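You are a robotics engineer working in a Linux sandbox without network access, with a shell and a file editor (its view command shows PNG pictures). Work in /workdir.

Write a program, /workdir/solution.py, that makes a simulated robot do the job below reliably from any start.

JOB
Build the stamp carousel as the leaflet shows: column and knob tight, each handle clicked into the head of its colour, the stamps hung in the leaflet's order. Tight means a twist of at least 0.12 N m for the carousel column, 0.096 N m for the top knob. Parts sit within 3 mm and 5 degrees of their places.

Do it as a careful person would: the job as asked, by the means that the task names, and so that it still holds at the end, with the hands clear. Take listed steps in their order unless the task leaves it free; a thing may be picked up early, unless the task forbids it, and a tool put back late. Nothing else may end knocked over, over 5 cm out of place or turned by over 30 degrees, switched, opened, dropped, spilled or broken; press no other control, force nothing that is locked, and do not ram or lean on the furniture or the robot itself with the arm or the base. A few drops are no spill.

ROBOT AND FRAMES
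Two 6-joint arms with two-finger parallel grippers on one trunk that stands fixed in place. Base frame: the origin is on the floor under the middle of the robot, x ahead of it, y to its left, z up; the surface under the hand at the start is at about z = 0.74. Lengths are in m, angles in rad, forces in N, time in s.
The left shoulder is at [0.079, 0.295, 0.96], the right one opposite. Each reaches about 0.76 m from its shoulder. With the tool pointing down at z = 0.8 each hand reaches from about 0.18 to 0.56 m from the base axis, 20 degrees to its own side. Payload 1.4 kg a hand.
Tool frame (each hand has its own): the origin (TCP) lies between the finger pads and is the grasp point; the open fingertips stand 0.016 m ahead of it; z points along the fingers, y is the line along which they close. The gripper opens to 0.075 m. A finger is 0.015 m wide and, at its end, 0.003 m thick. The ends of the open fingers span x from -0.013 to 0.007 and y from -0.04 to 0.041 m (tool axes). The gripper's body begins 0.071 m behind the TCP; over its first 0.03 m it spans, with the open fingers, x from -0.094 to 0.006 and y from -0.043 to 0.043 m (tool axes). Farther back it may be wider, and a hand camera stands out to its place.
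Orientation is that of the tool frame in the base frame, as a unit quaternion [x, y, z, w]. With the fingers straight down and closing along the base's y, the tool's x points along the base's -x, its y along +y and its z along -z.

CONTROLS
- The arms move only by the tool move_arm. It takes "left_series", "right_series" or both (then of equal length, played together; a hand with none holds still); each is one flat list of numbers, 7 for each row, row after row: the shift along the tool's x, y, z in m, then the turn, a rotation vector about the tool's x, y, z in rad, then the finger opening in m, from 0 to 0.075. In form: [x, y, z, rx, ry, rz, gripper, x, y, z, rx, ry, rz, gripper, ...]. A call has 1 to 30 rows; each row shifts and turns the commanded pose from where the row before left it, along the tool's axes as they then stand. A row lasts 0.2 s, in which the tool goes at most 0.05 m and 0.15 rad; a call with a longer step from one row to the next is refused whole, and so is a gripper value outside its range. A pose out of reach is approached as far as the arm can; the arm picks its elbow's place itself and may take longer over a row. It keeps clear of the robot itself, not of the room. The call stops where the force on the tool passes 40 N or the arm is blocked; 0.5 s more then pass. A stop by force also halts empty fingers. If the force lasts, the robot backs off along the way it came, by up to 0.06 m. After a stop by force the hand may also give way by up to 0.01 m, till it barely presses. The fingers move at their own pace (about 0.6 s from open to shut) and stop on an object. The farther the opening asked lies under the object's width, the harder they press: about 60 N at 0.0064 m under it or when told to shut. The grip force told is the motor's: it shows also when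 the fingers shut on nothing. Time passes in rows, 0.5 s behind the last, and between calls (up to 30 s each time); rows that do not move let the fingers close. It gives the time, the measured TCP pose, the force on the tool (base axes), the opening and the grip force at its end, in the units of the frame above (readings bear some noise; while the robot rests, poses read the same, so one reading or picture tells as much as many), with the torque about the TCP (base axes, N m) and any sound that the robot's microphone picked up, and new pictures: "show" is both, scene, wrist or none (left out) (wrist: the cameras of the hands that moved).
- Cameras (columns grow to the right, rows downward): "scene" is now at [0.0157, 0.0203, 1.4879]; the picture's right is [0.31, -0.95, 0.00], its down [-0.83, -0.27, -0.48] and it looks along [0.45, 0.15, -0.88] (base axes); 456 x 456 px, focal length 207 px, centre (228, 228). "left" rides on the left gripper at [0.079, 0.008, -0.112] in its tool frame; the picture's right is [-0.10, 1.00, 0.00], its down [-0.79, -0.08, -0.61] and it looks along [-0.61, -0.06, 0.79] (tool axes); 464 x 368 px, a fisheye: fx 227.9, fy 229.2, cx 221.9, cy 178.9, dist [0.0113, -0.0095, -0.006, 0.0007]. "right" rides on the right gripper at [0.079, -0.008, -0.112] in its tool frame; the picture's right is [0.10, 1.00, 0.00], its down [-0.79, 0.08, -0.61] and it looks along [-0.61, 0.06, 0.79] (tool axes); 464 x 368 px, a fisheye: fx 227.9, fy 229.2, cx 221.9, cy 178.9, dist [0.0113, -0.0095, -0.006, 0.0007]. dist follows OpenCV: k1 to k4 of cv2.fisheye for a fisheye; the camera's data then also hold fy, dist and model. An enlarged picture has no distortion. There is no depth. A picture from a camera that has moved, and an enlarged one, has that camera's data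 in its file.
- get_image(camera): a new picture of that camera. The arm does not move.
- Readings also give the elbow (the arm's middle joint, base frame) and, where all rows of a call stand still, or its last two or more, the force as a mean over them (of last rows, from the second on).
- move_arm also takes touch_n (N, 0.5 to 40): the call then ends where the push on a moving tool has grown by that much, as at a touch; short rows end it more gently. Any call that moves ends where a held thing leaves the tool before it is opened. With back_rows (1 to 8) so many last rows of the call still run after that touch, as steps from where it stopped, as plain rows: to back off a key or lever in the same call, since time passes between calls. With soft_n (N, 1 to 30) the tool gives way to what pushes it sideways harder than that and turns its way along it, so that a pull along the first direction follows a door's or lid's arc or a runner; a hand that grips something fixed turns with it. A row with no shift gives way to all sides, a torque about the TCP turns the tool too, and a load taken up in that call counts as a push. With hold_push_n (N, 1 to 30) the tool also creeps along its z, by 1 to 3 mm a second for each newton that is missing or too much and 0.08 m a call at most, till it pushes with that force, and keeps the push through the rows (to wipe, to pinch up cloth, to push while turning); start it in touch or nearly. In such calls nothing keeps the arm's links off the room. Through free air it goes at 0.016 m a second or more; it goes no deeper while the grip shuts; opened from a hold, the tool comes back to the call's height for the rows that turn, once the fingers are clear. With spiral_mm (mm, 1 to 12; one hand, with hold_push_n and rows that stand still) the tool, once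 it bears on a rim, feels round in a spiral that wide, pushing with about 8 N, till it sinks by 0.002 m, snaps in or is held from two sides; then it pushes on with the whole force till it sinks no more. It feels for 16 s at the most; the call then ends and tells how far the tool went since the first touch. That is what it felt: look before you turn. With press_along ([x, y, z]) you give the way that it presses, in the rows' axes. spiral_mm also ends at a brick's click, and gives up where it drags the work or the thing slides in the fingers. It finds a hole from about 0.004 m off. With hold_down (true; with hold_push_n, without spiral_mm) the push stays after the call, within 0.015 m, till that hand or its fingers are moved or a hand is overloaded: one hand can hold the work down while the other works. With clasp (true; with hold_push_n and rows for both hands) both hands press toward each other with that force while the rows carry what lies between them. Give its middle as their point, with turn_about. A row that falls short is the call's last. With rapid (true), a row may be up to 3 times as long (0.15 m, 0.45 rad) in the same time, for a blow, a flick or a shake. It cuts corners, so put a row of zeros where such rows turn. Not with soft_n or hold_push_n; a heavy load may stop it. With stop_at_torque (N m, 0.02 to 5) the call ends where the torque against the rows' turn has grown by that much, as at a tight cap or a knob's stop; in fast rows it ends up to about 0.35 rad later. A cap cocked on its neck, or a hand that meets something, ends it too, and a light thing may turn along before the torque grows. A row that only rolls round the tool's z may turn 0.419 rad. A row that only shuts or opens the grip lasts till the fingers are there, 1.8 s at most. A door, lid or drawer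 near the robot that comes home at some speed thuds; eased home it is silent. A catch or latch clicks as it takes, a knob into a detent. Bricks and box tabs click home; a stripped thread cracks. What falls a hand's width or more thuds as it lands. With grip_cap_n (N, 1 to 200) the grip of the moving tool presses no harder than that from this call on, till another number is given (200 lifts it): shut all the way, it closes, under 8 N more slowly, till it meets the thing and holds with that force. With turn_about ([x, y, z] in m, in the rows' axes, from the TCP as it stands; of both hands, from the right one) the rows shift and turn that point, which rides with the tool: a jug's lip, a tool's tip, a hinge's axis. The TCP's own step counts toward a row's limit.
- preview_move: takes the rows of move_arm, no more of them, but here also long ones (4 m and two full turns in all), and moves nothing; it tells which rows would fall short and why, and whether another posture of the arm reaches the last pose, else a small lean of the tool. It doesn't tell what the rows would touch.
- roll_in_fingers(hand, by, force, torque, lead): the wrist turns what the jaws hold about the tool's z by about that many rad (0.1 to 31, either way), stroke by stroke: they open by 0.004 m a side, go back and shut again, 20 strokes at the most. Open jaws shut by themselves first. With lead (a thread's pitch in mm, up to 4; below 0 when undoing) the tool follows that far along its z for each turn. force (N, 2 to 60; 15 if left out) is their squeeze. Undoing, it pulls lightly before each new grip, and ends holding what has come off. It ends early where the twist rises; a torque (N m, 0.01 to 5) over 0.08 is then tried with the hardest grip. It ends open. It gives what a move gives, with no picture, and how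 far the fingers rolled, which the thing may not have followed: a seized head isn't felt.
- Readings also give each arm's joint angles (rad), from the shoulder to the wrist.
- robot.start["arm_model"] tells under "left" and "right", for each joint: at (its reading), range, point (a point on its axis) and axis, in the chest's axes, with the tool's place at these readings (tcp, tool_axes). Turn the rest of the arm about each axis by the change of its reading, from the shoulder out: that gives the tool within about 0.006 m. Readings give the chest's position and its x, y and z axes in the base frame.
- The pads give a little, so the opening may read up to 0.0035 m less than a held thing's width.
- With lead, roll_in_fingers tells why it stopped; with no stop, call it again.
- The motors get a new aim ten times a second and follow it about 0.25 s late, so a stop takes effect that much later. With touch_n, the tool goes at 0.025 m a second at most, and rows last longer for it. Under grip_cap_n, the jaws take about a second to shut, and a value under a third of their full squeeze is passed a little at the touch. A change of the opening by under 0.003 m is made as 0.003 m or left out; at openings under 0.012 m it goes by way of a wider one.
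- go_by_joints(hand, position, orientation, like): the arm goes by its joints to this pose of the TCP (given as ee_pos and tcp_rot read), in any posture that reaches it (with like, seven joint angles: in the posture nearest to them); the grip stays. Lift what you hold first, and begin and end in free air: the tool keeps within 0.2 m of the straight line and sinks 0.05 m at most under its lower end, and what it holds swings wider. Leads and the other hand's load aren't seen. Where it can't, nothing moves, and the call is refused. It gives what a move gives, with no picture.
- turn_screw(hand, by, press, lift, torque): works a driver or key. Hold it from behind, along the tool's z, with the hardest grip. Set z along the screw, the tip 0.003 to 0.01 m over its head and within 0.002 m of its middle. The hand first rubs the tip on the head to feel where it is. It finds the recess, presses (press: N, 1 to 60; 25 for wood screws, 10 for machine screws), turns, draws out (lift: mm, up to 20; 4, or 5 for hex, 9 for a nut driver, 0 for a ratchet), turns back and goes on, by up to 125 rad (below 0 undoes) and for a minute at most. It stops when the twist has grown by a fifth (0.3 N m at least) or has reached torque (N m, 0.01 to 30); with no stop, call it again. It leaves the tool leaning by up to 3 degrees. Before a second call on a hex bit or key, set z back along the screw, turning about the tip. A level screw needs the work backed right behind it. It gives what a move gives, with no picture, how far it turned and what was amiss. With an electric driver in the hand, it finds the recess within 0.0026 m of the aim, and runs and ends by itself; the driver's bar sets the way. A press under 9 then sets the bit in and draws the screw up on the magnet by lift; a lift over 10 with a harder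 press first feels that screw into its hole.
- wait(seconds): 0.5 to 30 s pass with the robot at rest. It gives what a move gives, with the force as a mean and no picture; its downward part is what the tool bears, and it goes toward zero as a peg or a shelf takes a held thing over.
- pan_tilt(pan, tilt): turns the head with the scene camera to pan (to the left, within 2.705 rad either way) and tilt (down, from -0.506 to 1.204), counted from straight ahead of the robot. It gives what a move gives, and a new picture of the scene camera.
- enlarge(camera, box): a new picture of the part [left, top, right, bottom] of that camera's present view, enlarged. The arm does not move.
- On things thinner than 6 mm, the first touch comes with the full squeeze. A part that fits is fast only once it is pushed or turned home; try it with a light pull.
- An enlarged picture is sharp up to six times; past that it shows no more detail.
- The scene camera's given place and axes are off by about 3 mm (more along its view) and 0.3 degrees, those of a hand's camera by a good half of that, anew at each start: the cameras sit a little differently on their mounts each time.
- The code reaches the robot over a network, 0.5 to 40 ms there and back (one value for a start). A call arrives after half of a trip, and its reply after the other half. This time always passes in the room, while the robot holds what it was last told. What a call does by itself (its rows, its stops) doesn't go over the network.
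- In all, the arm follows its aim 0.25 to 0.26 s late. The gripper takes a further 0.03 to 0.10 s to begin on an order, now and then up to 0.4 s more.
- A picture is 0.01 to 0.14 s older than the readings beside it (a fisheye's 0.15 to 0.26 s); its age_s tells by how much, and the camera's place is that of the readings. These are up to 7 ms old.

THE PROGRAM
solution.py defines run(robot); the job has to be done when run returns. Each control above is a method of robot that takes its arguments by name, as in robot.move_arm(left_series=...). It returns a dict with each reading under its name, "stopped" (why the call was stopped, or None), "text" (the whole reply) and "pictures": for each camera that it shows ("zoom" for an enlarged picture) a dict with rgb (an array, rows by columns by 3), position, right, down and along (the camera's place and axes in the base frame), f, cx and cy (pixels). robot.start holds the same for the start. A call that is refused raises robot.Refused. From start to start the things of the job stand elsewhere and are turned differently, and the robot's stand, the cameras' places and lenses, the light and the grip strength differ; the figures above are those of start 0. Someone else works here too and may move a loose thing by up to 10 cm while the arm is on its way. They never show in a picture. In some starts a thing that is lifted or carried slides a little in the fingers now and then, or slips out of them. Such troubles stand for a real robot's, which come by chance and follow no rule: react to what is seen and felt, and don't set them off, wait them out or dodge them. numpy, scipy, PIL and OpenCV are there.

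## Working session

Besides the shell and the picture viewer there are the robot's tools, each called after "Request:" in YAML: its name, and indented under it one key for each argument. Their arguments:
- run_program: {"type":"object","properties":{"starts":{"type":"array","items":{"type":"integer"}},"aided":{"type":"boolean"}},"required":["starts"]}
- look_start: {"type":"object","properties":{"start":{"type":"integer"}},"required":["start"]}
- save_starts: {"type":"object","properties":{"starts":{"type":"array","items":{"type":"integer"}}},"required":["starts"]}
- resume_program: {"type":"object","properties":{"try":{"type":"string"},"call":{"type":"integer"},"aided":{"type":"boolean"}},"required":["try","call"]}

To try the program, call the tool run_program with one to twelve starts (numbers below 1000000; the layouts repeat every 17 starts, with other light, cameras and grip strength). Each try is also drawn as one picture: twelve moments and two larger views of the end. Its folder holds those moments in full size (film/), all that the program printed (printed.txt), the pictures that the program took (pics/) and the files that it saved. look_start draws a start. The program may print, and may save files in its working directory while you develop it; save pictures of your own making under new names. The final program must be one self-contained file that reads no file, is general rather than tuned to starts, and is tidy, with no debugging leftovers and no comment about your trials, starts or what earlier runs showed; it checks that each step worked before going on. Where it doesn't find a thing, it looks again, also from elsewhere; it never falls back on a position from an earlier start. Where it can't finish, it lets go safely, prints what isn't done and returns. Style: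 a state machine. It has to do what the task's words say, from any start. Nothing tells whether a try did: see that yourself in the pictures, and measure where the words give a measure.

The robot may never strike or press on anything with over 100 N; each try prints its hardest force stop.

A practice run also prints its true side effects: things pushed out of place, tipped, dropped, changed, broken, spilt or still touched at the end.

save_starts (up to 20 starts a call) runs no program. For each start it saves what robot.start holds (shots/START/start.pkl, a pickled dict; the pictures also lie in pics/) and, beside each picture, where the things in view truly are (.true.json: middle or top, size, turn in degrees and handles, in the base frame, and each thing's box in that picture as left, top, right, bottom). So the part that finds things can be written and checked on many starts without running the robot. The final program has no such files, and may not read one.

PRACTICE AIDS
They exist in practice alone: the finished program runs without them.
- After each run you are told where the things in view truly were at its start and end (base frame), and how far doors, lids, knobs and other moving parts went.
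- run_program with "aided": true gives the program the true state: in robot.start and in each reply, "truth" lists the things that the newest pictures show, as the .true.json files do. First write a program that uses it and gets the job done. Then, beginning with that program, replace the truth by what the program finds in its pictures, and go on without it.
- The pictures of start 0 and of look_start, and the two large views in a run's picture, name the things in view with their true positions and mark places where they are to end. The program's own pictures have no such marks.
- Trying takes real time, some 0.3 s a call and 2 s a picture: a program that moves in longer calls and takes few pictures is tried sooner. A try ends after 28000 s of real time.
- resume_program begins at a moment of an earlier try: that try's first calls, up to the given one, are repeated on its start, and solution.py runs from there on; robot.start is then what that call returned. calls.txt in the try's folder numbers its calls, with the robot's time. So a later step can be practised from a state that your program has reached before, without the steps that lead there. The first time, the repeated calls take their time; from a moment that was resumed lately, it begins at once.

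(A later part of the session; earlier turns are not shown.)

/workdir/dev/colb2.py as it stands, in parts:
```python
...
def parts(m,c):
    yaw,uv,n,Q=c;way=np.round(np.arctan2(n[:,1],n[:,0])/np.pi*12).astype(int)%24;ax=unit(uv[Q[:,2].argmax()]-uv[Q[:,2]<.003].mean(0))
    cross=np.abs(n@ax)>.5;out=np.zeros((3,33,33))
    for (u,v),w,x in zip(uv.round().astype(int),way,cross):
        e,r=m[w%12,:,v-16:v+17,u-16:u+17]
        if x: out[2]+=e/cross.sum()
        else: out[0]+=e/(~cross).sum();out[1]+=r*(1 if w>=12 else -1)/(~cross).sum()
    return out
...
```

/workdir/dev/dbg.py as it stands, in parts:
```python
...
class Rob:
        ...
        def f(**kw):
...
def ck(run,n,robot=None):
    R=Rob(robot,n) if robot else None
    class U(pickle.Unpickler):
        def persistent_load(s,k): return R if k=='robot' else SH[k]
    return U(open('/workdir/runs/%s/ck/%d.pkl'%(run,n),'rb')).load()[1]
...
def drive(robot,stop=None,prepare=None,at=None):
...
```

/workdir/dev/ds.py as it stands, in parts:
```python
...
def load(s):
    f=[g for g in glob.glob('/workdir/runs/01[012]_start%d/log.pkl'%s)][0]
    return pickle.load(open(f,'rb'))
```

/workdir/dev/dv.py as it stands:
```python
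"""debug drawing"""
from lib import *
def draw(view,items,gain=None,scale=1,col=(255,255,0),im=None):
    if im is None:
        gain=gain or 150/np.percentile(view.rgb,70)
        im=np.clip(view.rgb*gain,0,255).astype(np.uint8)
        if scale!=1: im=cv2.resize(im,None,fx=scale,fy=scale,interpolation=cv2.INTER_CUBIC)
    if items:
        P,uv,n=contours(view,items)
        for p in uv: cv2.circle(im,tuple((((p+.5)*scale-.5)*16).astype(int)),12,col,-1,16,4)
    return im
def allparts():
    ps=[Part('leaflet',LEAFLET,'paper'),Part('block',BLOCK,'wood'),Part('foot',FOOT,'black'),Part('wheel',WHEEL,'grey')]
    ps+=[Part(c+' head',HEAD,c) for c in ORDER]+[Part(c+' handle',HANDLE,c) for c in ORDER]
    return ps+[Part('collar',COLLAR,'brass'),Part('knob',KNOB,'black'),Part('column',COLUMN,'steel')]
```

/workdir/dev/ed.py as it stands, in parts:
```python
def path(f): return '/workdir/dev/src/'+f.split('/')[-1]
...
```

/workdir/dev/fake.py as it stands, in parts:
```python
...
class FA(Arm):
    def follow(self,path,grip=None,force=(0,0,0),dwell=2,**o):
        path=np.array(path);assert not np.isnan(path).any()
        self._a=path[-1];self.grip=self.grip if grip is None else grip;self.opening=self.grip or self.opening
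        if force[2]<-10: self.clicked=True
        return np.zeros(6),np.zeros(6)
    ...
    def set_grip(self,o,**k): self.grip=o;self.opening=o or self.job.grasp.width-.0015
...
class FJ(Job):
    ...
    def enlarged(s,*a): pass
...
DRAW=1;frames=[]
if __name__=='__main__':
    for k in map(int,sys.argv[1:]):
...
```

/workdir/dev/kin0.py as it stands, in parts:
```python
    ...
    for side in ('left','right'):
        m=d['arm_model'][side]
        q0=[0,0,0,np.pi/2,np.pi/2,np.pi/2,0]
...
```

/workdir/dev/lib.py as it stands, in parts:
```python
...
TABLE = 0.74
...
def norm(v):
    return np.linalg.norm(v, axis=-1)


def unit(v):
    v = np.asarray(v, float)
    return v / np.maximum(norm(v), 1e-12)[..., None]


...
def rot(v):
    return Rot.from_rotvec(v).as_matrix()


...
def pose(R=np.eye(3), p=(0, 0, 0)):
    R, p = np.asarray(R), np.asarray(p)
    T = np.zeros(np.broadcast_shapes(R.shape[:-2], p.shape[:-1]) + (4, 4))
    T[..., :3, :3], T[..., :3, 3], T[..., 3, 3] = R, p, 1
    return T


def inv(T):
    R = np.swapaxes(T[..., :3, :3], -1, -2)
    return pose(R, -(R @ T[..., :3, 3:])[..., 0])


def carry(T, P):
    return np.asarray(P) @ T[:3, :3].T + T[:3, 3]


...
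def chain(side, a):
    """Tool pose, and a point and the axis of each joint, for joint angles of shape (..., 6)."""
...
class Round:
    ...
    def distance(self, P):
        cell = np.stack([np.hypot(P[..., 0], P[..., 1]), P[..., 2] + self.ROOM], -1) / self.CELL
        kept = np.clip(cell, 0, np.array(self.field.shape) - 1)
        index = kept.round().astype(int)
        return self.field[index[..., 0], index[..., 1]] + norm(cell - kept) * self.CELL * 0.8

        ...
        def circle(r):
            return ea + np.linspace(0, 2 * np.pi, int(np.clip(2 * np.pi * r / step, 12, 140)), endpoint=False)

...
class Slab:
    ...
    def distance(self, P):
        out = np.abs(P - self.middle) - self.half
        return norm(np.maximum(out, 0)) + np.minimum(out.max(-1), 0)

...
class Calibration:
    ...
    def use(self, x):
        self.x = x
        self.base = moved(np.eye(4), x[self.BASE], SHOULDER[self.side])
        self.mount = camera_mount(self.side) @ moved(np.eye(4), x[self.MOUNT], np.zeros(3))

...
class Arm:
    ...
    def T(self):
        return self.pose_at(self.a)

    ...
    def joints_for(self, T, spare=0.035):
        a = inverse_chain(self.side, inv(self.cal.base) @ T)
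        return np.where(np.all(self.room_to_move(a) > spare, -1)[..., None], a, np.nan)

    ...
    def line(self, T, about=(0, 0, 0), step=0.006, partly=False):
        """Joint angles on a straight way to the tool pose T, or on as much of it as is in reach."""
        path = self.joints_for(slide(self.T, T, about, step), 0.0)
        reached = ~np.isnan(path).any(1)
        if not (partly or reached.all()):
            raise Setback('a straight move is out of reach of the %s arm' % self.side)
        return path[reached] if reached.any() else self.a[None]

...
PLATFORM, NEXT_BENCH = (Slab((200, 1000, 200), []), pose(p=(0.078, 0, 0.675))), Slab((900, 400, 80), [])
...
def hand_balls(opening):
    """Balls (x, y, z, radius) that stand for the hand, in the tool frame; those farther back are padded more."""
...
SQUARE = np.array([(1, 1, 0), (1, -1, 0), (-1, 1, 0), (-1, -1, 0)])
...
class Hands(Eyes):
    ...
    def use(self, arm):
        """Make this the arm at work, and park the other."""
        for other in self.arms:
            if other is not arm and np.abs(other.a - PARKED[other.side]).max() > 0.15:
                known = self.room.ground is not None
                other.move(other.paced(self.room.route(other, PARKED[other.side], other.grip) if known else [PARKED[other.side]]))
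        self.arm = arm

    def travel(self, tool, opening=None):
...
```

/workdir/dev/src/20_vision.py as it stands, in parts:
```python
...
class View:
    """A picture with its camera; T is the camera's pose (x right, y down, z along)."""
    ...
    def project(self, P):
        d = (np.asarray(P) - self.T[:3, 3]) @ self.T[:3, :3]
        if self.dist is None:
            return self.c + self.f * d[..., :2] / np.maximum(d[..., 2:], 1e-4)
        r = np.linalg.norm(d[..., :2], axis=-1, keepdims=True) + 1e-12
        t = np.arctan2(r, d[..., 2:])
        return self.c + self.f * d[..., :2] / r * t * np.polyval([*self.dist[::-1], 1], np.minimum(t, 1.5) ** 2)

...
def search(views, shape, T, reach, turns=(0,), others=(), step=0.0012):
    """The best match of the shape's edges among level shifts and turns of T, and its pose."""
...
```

View /workdir/tmp/m1.png

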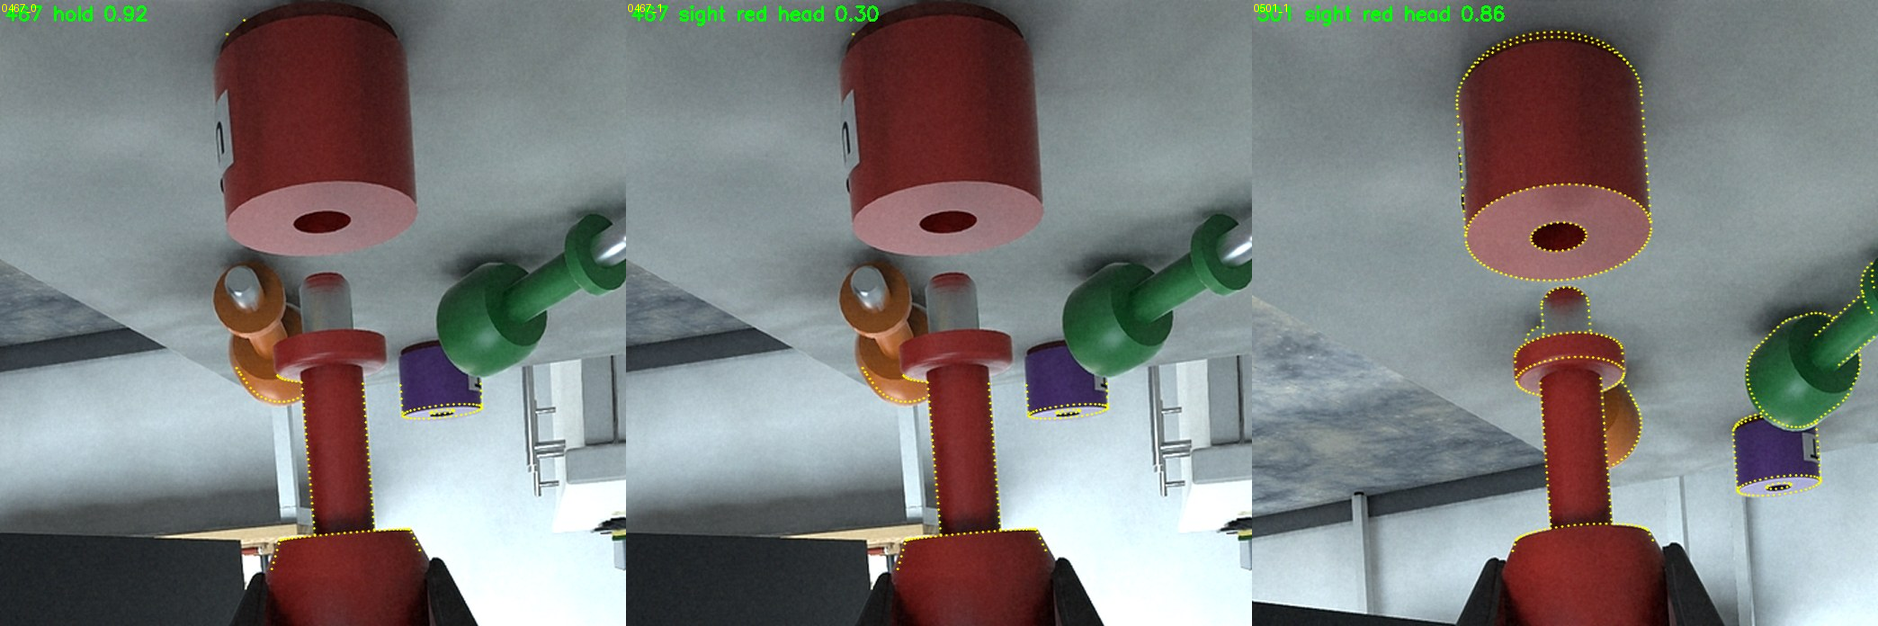

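View /workdir/tmp/m2.png

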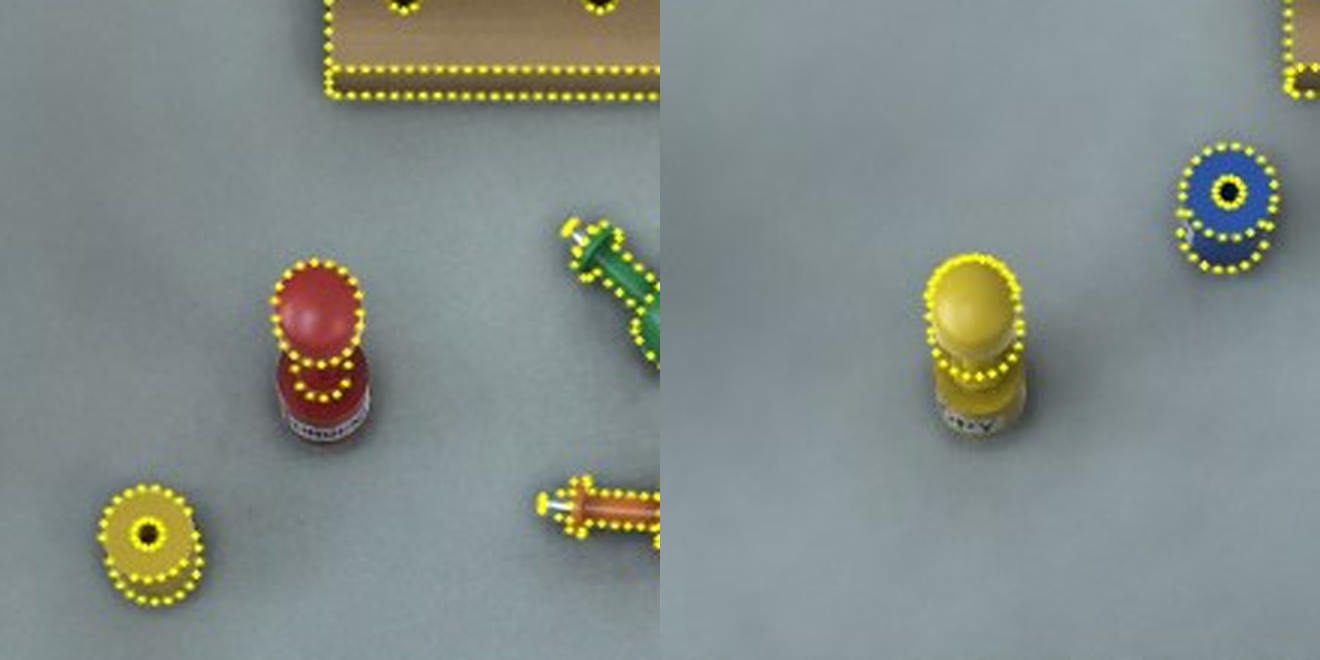

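```bash
cd /workdir/dev; cat > t12.py <<'EOF'
from dbg import *
np.set_printoptions(precision=3)
import re
def moves(run):
    D={}
    for l in open('/workdir/runs/%s/moves.txt'%run):
        D[int(l.split()[0])]=(l.split()[1],np.array(eval(re.search(r'a (\[.*?\])',l)[1])))
    return D
def report(run,c,n):
    J=ck(run,c);side,a=moves(run)[n];arm=J.arms[side=='r'];T,pts,axes=chain(arm.side,a);T=arm.cal.base@T;pts=carry(arm.cal.base,pts)
    print(run,n,side,a,'tcp',T[:3,3],'\n elbow',pts[2],'wrist',pts[3],'centre',pts[4],'cam',carry(T,[.088,0,-.124]),'\n tool axes',T[:3,:3].T.round(2).tolist())
    B=hand_balls(.036);P=carry(T,B[:,:3])
    for p in J.room.parts.values():
        if p.T is None: continue
        d=p.shape.distance(carry(inv(p.T),P))-B[:,3];e=p.shape.distance(carry(inv(p.T),pts[3:5]))
        if d.min()<.02 or e.min()<.11: print('  ',p.name,p.place,'hand %.3f'%d.min(),B[d.argmin()],'wrist,centre',e, 'in tool',carry(inv(T),p.place))
    d=P[:,2]-B[:,3]-TABLE;print('   table',d.min(),B[d.argmin()])
    d=PLATFORM[0].distance(carry(inv(PLATFORM[1]),P))-B[:,3];print('   platform',d.min(),B[d.argmin()])
if __name__=='__main__':
    report('052_start45',483,494);report('052_start45',483,495);report('052_start39',675,699)
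EOF
python3 t12.py; grep -E '^(69[0-9]|70[0-9]) ' ../runs/052_start39/moves.txt | cut -c1-200; grep -B12 -A3 '!!' ../runs/052_start47/log.txt | cut -c1-150 | tail -45; grep -E '^(80[6-9]|81[0-2]|82[0-4]) ' ../runs/052_start47/moves.txt | cut -c1-200; ls ../runs/052_start45/film; cat ../runs/052_start45/pics.txt | grep -E '^(486|509|512|498|499) '
```

```text
052_start45 494 l [-0.57  0.54  2.31  0.58  0.48 -0.94] tcp [0.28  0.28  0.783] 
 elbow [0.177 0.215 1.188] wrist [0.288 0.145 0.973] centre [0.272 0.156 0.901] cam [0.273 0.291 0.935] 
 tool axes [[-0.01, 0.85, 0.52], [1.0, -0.02, 0.05], [0.05, 0.52, -0.85]]
   wheel [0.408 0.176 0.857] hand 0.008 [-0.044  0.    -0.125  0.044] wrist,centre [0.113 0.071] in tool [-0.051  0.134 -0.111]
   red handle [0.27  0.311 0.754] hand 0.012 [ 0.003 -0.019  0.015  0.001] wrist,centre [0.222 0.174] in tool [ 0.011 -0.013  0.04 ]
   collar [0.408 0.176 0.886] hand 0.064 [-0.044  0.    -0.125  0.044] wrist,centre [0.123 0.11 ] in tool [-0.036  0.135 -0.136]
   knob [0.408 0.176 0.91 ] hand 0.062 [-0.044  0.    -0.175  0.046] wrist,centre [0.114 0.107] in tool [-0.024  0.136 -0.156]
   table 0.02518420308300451 [-0.005 -0.019  0.015  0.001]
   platform 0.050501025431357 [-0.006 -0.033 -0.083  0.015]
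052_start45 495 l [-0.58  0.55  2.35  0.41  0.49 -1.  ] tcp [0.296 0.271 0.769] 
 elbow [0.178 0.212 1.187] wrist [0.279 0.147 0.965] centre [0.27  0.154 0.892] cam [0.278 0.29  0.918] 
 tool axes [[0.01, 0.88, 0.48], [0.99, -0.08, 0.13], [0.15, 0.47, -0.87]]
   wheel [0.408 0.176 0.857] hand 0.005 [-0.044  0.    -0.125  0.044] wrist,centre [0.108 0.066] in tool [-0.04   0.13  -0.105]
   purple head [0.275 0.133 0.752] hand 0.019 [-0.082 -0.033 -0.06   0.015] wrist,centre [0.169 0.111] in tool [-0.129 -0.012 -0.054]
   red handle [0.27  0.311 0.754] hand 0.016 [ 0.003 -0.019  0.015  0.001] wrist,centre [0.216 0.17 ] in tool [ 0.028 -0.031  0.028]
   table 0.009258635627038658 [-0.005 -0.019  0.015  0.001]
   platform 0.04862469619660894 [-0.044  0.    -0.175  0.046]
052_start39 699 l [-0.66  0.26  2.48 -0.47 -0.32 -0.26] tcp [0.347 0.033 0.827] 
 elbow [0.127 0.25  1.211] wrist [0.249 0.158 1.01 ] centre [0.295 0.124 0.963] cam [0.274 0.166 0.833] 
 tool axes [[-0.28, 0.54, -0.79], [0.88, 0.48, 0.02], [0.39, -0.69, -0.61]]
   table 0.07341257109120869 [ 0.098 -0.015 -0.126  0.012]
   platform 0.06696018959619536 [ 0.086 -0.015 -0.134  0.012]
692 l 1375.1 rows 1 a [-0.67, 0.23, 2.48, -0.4, -0.28, -0.24] short [ 2.3 -7.   2.6  0.4 -6.5  3.5] pull [ 5.6 -6.6 -5.2  5.4 -7.2  5.4] [-0. -0. -0.]
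693 l 1377.1 rows 5 a [-0.67, 0.23, 2.48, -0.42, -0.28, -0.24] short [-0.7  0.4  0.3  5.5  0.6  0.6] pull [ 3.   0.1 -7.3 10.2 -0.9  2.9] 
694 l 1379.0 rows 5 a [-0.67, 0.23, 2.48, -0.41, -0.28, -0.24] short [-0.1  0.1 -0.4 -1.1 -0.2  1.4] pull [ 3.6 -0.2 -7.9  4.  -1.6  3.5] 
695 l 1380.9 rows 5 a [-0.67, 0.23, 2.48, -0.41, -0.28, -0.25] short [-0.7 -0.3  0.1  3.5  0.7  1.6] pull [ 3.  -0.5 -7.4  8.3 -0.8  3.7] 
696 l 1382.8 rows 5 a [-0.67, 0.24, 2.48, -0.4, -0.28, -0.25] short [-2.9 -1.7  1.8 -4.4 -0.1  2.6] pull [ 1.3 -1.8 -5.9  0.9 -1.5  4.6] 
697 l 1384.7 rows 5 a [-0.68, 0.23, 2.48, -0.41, -0.28, -0.25] short [ 0.9  1.8 -0.7  0.9 -0.3  4.4] pull [ 4.4  1.4 -8.2  5.9 -1.7  6.1] 
698 l 1386.5 rows 3 a [-0.68, 0.25, 2.48, -0.41, -0.28, -0.26] short [-1.5  2.3  0.6  1.9  0.4  3.1] pull [ 2.4  1.8 -7.   6.8 -1.1  5. ] 
699 l 1388.0 rows 2 a [-0.66, 0.26, 2.48, -0.47, -0.32, -0.26] short [-3.6 -1.   7.  29.9 13.7  5.8] pull [ 0.8  3.4  2.7 45.1 12.5  7.4] [-0. -0. -1.]
700 l 1390.1 rows 5 a [-0.66, 0.25, 2.47, -0.4, -0.31, -0.27] short [  1.1 -17.4   5.3   6.7  -5.5  11.8] pull [  4.6 -16.1  -2.6  11.3  -6.4  12.7] [-0. -0. -0.]
701 l 1392.0 rows 5 a [-0.67, 0.25, 2.47, -0.4, -0.31, -0.27] short [-2.3  1.5 -0.2 -0.7 -0.6  0.1] pull [ 1.7  1.1 -7.8  4.4 -2.   2.5] 
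702 l 1394.0 rows 5 a [-0.67, 0.25, 2.47, -0.4, -0.31, -0.27] short [ 1.1 -1.1  0.7  0.6 -1.2 -0.2] pull [ 4.6 -1.3 -6.9  5.6 -2.5  2.1] 
703 l 1395.9 rows 5 a [-0.66, 0.25, 2.47, -0.4, -0.31, -0.28] short [-4.3  1.4 -0.8 -0.   0.9  2.6] pull [ 0.3  0.9 -8.2  5.  -0.7  4.6] 
704 l 1397.8 rows 5 a [-0.67, 0.25, 2.47, -0.4, -0.31, -0.28] short [-4.1 -0.4  0.2  0.3  1.1  3.9] pull [ 0.4 -0.7 -7.3  5.3 -0.5  5.8] 
705 l 1399.7 rows 5 a [-0.67, 0.25, 2.47, -0.4, -0.31, -0.28] short [-1.9 -1.6  1.  -0.2 -0.1  1.8] pull [ 2.1 -1.8 -6.6  4.9 -1.5  3.9] 
706 l 1401.5 rows 3 a [-0.67, 0.25, 2.47, -0.4, -0.31, -0.28] short [-0.3  2.4  1.   0.1 -0.2  1. ] pull [ 3.4  1.9 -6.6  5.2 -1.7  3.2] 
707 l 1403.0 rows 2 a [-0.66, 0.27, 2.47, -0.45, -0.35, -0.28] short [-0.9 -2.6  9.9 28.1 14.9  4.4] pull [ 2.9  1.9  5.5 43.3 13.7  6.1] [-0. -0. -1.]
708 l 1405.1 rows 5 a [-0.65, 0.25, 2.47, -0.39, -0.34, -0.3] short [ -0.4 -19.2   0.6  15.8  -3.4   8.5] pull [  3.3 -17.7  -7.   19.8  -4.6   9.8] [-0. -0. -0.]
  [316] took: opening 38.9 (width 29.4)
!! [316] Setback: the knob is not where it was
== [316] RECOVER ['knob']  robot 622 s, real 914 s
== [316] LOOK ['knob']  robot 622 s, real 914 s
  [326] sight foot 0.80 [ 0. -0. -0.  0.]
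--
  [786] locate(0) 0.87 [-0.1  0.9  0.4 -1.   0.9  0.2]
  [788] locate(0) 0.88 [-0.2  0.  -0.  -0.4  1.5  1. ]
  [788] sight wheel 0.91 [-0.  -0.  -0.  -1.4]
  [789] hold 0.64 [-0.2 -0.8  0.   1.3 -0.4 -0.7]
  [791] settle(1) [ 0.  -0.4  1.1  9.2  0.1  2. ]
  [796] settle(3) [-0.4  0.9  1.   7.8 -0.7 11.8]
== [800] LOOK ['green stamp']  robot 1515 s, real 2076 s
  [810] sight foot 0.90 [-0.   0.1 -0.  -0.4]
  [810] wheel tilt 65 stamps [0.8 0.6 0.1] [1.1 0.8 0. ] [ 0.9 -0.9  0. ]
== [810] JOIN ['green stamp']  robot 1519 s, real 2087 s
  [810] take green handle right grip 0 lean 60 merit -1.20 at [ 429.9 -215.4  753.6]
  [812] took: opening 36.3 (width 26.0)
!! [812] Setback: the right arm did not get to where it was sent
== [812] RECOVER ['green stamp']  robot 1528 s, real 2095 s
== [812] LOOK ['green stamp']  robot 1528 s, real 2095 s
  [822] sight foot 0.92 [-0.   0.  -0.  -0.2]
  [822] wheel tilt 65 stamps [0.8 0.6 0.1] [1.1 0.7 0. ] [ 0.8 -0.9  0. ]
== [822] JOIN ['green stamp']  robot 1534 s, real 2107 s
  [822] take green handle right grip 0 lean 60 merit -1.19 at [ 429.9 -215.4  753.6]
  [824] took: opening 36.3 (width 26.0)
!! [824] Setback: the right arm did not get to where it was sent
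== [824] RECOVER ['green stamp']  robot 1542 s, real 2114 s
== [824] LOOK ['green stamp']  robot 1542 s, real 2114 s
  [834] sight foot 0.92 [-0.   0.  -0.  -0.1]
--
  [1124] heard: snap
  [1124] lower 13.7 (14,) -> [ 0.2  0.1 13.7] [ 1.7 -1.5]
== [1124] HANG ['purple stamp']  robot 2058 s, real 2783 s
  [1127] locate(0) 0.80 [ 0.3  0.2 -0.7  0.3 -0.7  1.3]
  [1129] locate(0) 0.79 [ 0.3  0.3  0.2 -1.4  0.8  0.9]
  [1129] sight wheel 0.72 [ 0.1  0.1 -0.  -3.2]
  [1130] hold 0.62 [-0.8 -0.6 -0.   0.5 -0.2 -0.2]
  [1137] settle(6) [-1.1  1.5 -0.1  0.7 14.3 -2.4]
  [1141] settle(2) [0.1 1.1 0.4 6.8 6.7 6.2]
== [1145] LOOK []  robot 2096 s, real 2835 s
  [1155] sight foot 0.88 [ 0.  -0.1 -0.   0.3]
  [1155] wheel tilt 16 stamps [0.7 0.5 0.1] [0.9 0.9 0. ] [ 0.7 -0.6  0. ] [-0.  -0.9  0.1] [ 0.3  1.1 -0. ] [-0.8  0.5  0. ]
!! [1155] The stamp carousel is built.
END real 2845
811 r 1527.3 rows 16 a [0.31, 1.22, 0.79, 1.46, -0.08, 0.21] short [-1.6 -6.8 10.4 79.5 -1.8  0.8] pull [ 1.2 -9.7  7.3 69.2  2.1  4.2] 
823 r 1541.7 rows 16 a [0.31, 1.22, 0.79, 1.47, -0.08, 0.21] short [ -1.3 -10.8  13.4  78.9  -0.2  -1. ] pull [  1.4 -13.3  10.1  68.9   3.2   2.4] 
00_0s.png
01_65s.png
02_111s.png
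03_179s.png
04_271s.png
05_437s.png
06_583s.png
07_769s.png
08_950s.png
09_1067s.png
10_1191s.png
11_1312s.png
486 534_left.png
509 557_zoom.png
512 560_left.png
```

```bash
cd /workdir/dev; python3 - <<'EOF'
from t12 import *
report('052_start47',810,811)
J=ck('052_start47',810);print(J.arms[1].cal.x[12:18]);J=ck('052_start47',812);print(J.arms[1].q,J.arms[1].reply['text'][:300])
import pickle
print(pickle.load(open('/workdir/shots/0/start.pkl','rb'))['arm_model']['right'])
EOF
cat > ../solution.py <<'EOF'
import sys
sys.path.insert(0,'/workdir/dev')
from dbg import *
def run(robot):
    J=drive(robot, stop=lambda J: J.state.name=='CHOOSE')
    arm=J.left;J.use(arm);out=[];eye=np.array([.016,.02,1.488])
    view=View(robot.pan_tilt(pan=0.15, tilt=0.95)['pictures']['scene'])
    for p,zz in (((.5,-.05,1.0),(0,-1,0)),((.55,.2,.98),(1,.3,0))):
        p=np.array(p);los=unit(p-eye);z=unit(np.array(zz)-los*(los@zz))
        for k,roll in enumerate(np.arange(8)*np.pi/4):
            x=rot(z*roll)@los;T=pose(np.column_stack([x,np.cross(z,x),z]),p)
            if np.isnan(arm.joints_for(T)).any(): continue
            try: J.travel(T,(.036,.075)[k%2*0])
            except Setback as e: print(e);continue
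            arm.follow([arm.a]);c=carry(arm.T,[-.03,0,-.11])
            zoom=J.enlarged(view,c+.11*SQUARE);out.append((zoom,arm.T,arm.a,arm.cal.base,arm.opening))
            if k==0:
                out.append((J.enlarged(view,carry(arm.T,[-.03,0,-.25])+.2*SQUARE),arm.T,arm.a,arm.cal.base,arm.opening))
                arm.set_grip(.075);out.append((J.enlarged(view,c+.11*SQUARE),arm.T,arm.a,arm.cal.base,arm.opening))
    pickle.dump(out,open('/workdir/tmp/handpics.pkl','wb'));print(len(out))
EOF
```

```text
052_start47 811 r [ 0.31  1.22  0.79  1.46 -0.08  0.21] tcp [ 0.464 -0.199  0.791] 
 elbow [ 0.329 -0.217  1.05 ] wrist [ 0.565 -0.142  1.005] centre [ 0.544 -0.149  0.935] cam [ 0.424 -0.219  0.936] 
 tool axes [[-0.82, -0.48, 0.32], [-0.51, 0.86, -0.01], [-0.26, -0.17, -0.95]]
   table 0.03320487038160058 [-0.005  0.019  0.015  0.001]
   platform 0.22810344466867857 [ 0.098  0.015 -0.126  0.012]
[ 0.003 -0.01   0.023  0.048 -0.012  0.001]
[ 0.307  1.215  0.763  1.43  -0.071  0.208] clock: 1528.1
left_ee_pos: [0.2552, 0.4233, 1.0231]
left_tcp_rot: [-0.261, 0.962, 0.033, 0.069]
left_wrist_force: [-1.9, -2.0, -2.2]
left_ft_torque: [-0.04, -0.02, -0.02]
left_opening: 0.0363
left_grasp_force: 0.0
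left_joint angles: [-0.543, -0.112, 0.0, 1.745, 1.36, 1.597, -0.016]
left_elbow: [0.05
{'at': [0.78261, 0.30857, 0.0, 1.55195, 1.27776, 1.57341, 0.76707], 'range': [[-2.58309, 3.01942], [-1.53589, 2.05949], [0.0, 0.0], [0.03491, 3.05433], [-1.53589, 1.53589], [0.03491, 3.10669], [-2.05949, 2.05949]], 'point': [[0.06, -0.3, -0.0409], [0.0742, -0.2859, 0.0], [0.0742, -0.2859, 0.0], [0.131, -0.2293, 0.2515], [0.3097, -0.0517, 0.239], [0.3379, -0.0237, 0.1651], [0.31, -0.0515, 0.1297]], 'axis': [[0.0, 0.0, 1.0], [-0.7051, 0.7091, 0.0], [0.0, 0.0, 0.0], [-0.7051, 0.7091, 0.0], [-0.7051, 0.7091, 0.0], [-0.7091, -0.7051, -0.0032], [0.004, 0.0004, -1.0]], 'slides': [False, False, False, False, False, False, False], 'tcp': [0.2665, -0.0522, -0.0015], 'tool_axes': [[-0.9999, -0.0155, -0.004], [-0.0155, 0.9999, 0.0004], [0.004, 0.0004, -1.0]]}
```

Request:
run_program:
  starts: [1]

```text
start 1: the program ran to its end; ended at 136 s after 59 calls; force stops 0; side effects: none; picture: runs/053_start1/film.png
truly, at the start (base frame, m): carousel foot middle [0.51, -0.04, 0.757], turned 93.0 degrees; stamp wheel middle [0.518, 0.316, 0.752], turned 177.0 degrees; brass collar middle [0.428, 0.088, 0.745], turned 137.0 degrees; stamp head middle [0.318, -0.199, 0.752], turned 176.0 degrees; stamp head middle [0.393, -0.025, 0.752], turned -3.0 degrees; stamp head middle [0.417, -0.193, 0.752], turned -134.0 degrees; stamp head middle [0.358, -0.126, 0.752], turned -45.0 degrees; stamp head middle [0.413, -0.122, 0.752], turned 12.0 degrees; stamp head middle [0.428, -0.358, 0.752], turned 51.0 degrees; carousel column middle [0.355, 0.236, 0.751], turned -179.0 degrees; top knob middle [0.452, 0.186, 0.754], turned -18.0 degrees; stamp handle middle [0.357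, -0.284, 0.752], turned -165.0 degrees; stamp handle middle [0.599, 0.133, 0.752], turned -155.0 degrees; stamp handle middle [0.515, 0.109, 0.752], turned -27.0 degrees; stamp handle middle [0.725, -0.24, 0.752], turned 107.0 degrees; stamp handle middle [0.547, -0.315, 0.752], turned -177.0 degrees
truly, at the end (base frame, m): carousel foot middle [0.51, -0.04, 0.757], turned 93.0 degrees; stamp wheel middle [0.518, 0.316, 0.752], turned 177.0 degrees; brass collar middle [0.428, 0.088, 0.745], turned 137.0 degrees; stamp head middle [0.318, -0.199, 0.752], turned 176.0 degrees; stamp head middle [0.393, -0.025, 0.752], turned -3.0 degrees; stamp head middle [0.417, -0.193, 0.752], turned -134.0 degrees; stamp head middle [0.358, -0.126, 0.752], turned -45.0 degrees; stamp head middle [0.413, -0.122, 0.752], turned 12.0 degrees; stamp head middle [0.428, -0.358, 0.752], turned 51.0 degrees; carousel column middle [0.355, 0.236, 0.751], turned -179.0 degrees; top knob middle [0.452, 0.186, 0.754], turned -18.0 degrees; stamp handle middle [0.357, -0.284, 0.752], turned -165.0 degrees; stamp handle middle [0.599, 0.133, 0.752], turned -155.0 degrees; stamp handle middle [0.515, 0.109, 0.752], turned -27.0 degrees; stamp handle middle [0.725, -0.24, 0.752], turned 107.0 degrees; stamp handle middle [0.547, -0.315, 0.752], turned -177.0 degrees
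stopped at 39 CHOOSE
calls 39 robot 103 s real 112 s
7
```

```bash
cd /workdir/dev; cat > t13.py <<'EOF'
from dbg import *
out=pickle.load(open('/workdir/tmp/handpics.pkl','rb'));ims=[]
for zoom,T,a,base,op in out:
    s=1.4;im=cv2.resize(zoom.rgb,None,fx=s,fy=s,interpolation=cv2.INTER_CUBIC);im=(255*(im/255.)**.6).astype(np.uint8)
    B=hand_balls(round(op,3));P=carry(T,B[:,:3]);r=B[:,3]
    _,pts,_=chain('left',a);t=np.linspace(0,1,6)[:,None];Q=carry(base,pts[2]*t+pts[3]*(1-t))
    P=np.vstack([P,Q]);r=np.r_[r,[.055]*6]
    m=np.zeros(im.shape[:2],np.uint8)
    for p,rr in zip(P,r):
        cv2.circle(m,tuple(((zoom.project(p)+.5)*s).astype(int).tolist()),int(s*rr*zoom.f[0]/norm(p-zoom.T[:3,3])*1.02),1,-1)
    cv2.drawContours(im,cv2.findContours(m,cv2.RETR_LIST,1)[0],-1,(255,255,0),1)
    for z in np.arange(0,-.26,-.05):
        for v,c in (((.05,0,0),(255,0,0)),((0,.05,0),(0,255,0))):
            cv2.line(im,*[tuple(((zoom.project(carry(T,np.array([-.044,0,z])+k*np.array(v)))+.5)*s).astype(int).tolist()) for k in (0,1)],c,1)
    ims.append(im)
ims+=[ims[0]*0]*(-len(ims)%3)
cv2.imwrite('/workdir/tmp/m.png',np.vstack([np.hstack(ims[i:i+3]) for i in range(0,len(ims),3)])[...,::-1])
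EOF
python3 t13.py
```

```text
(no output)
```

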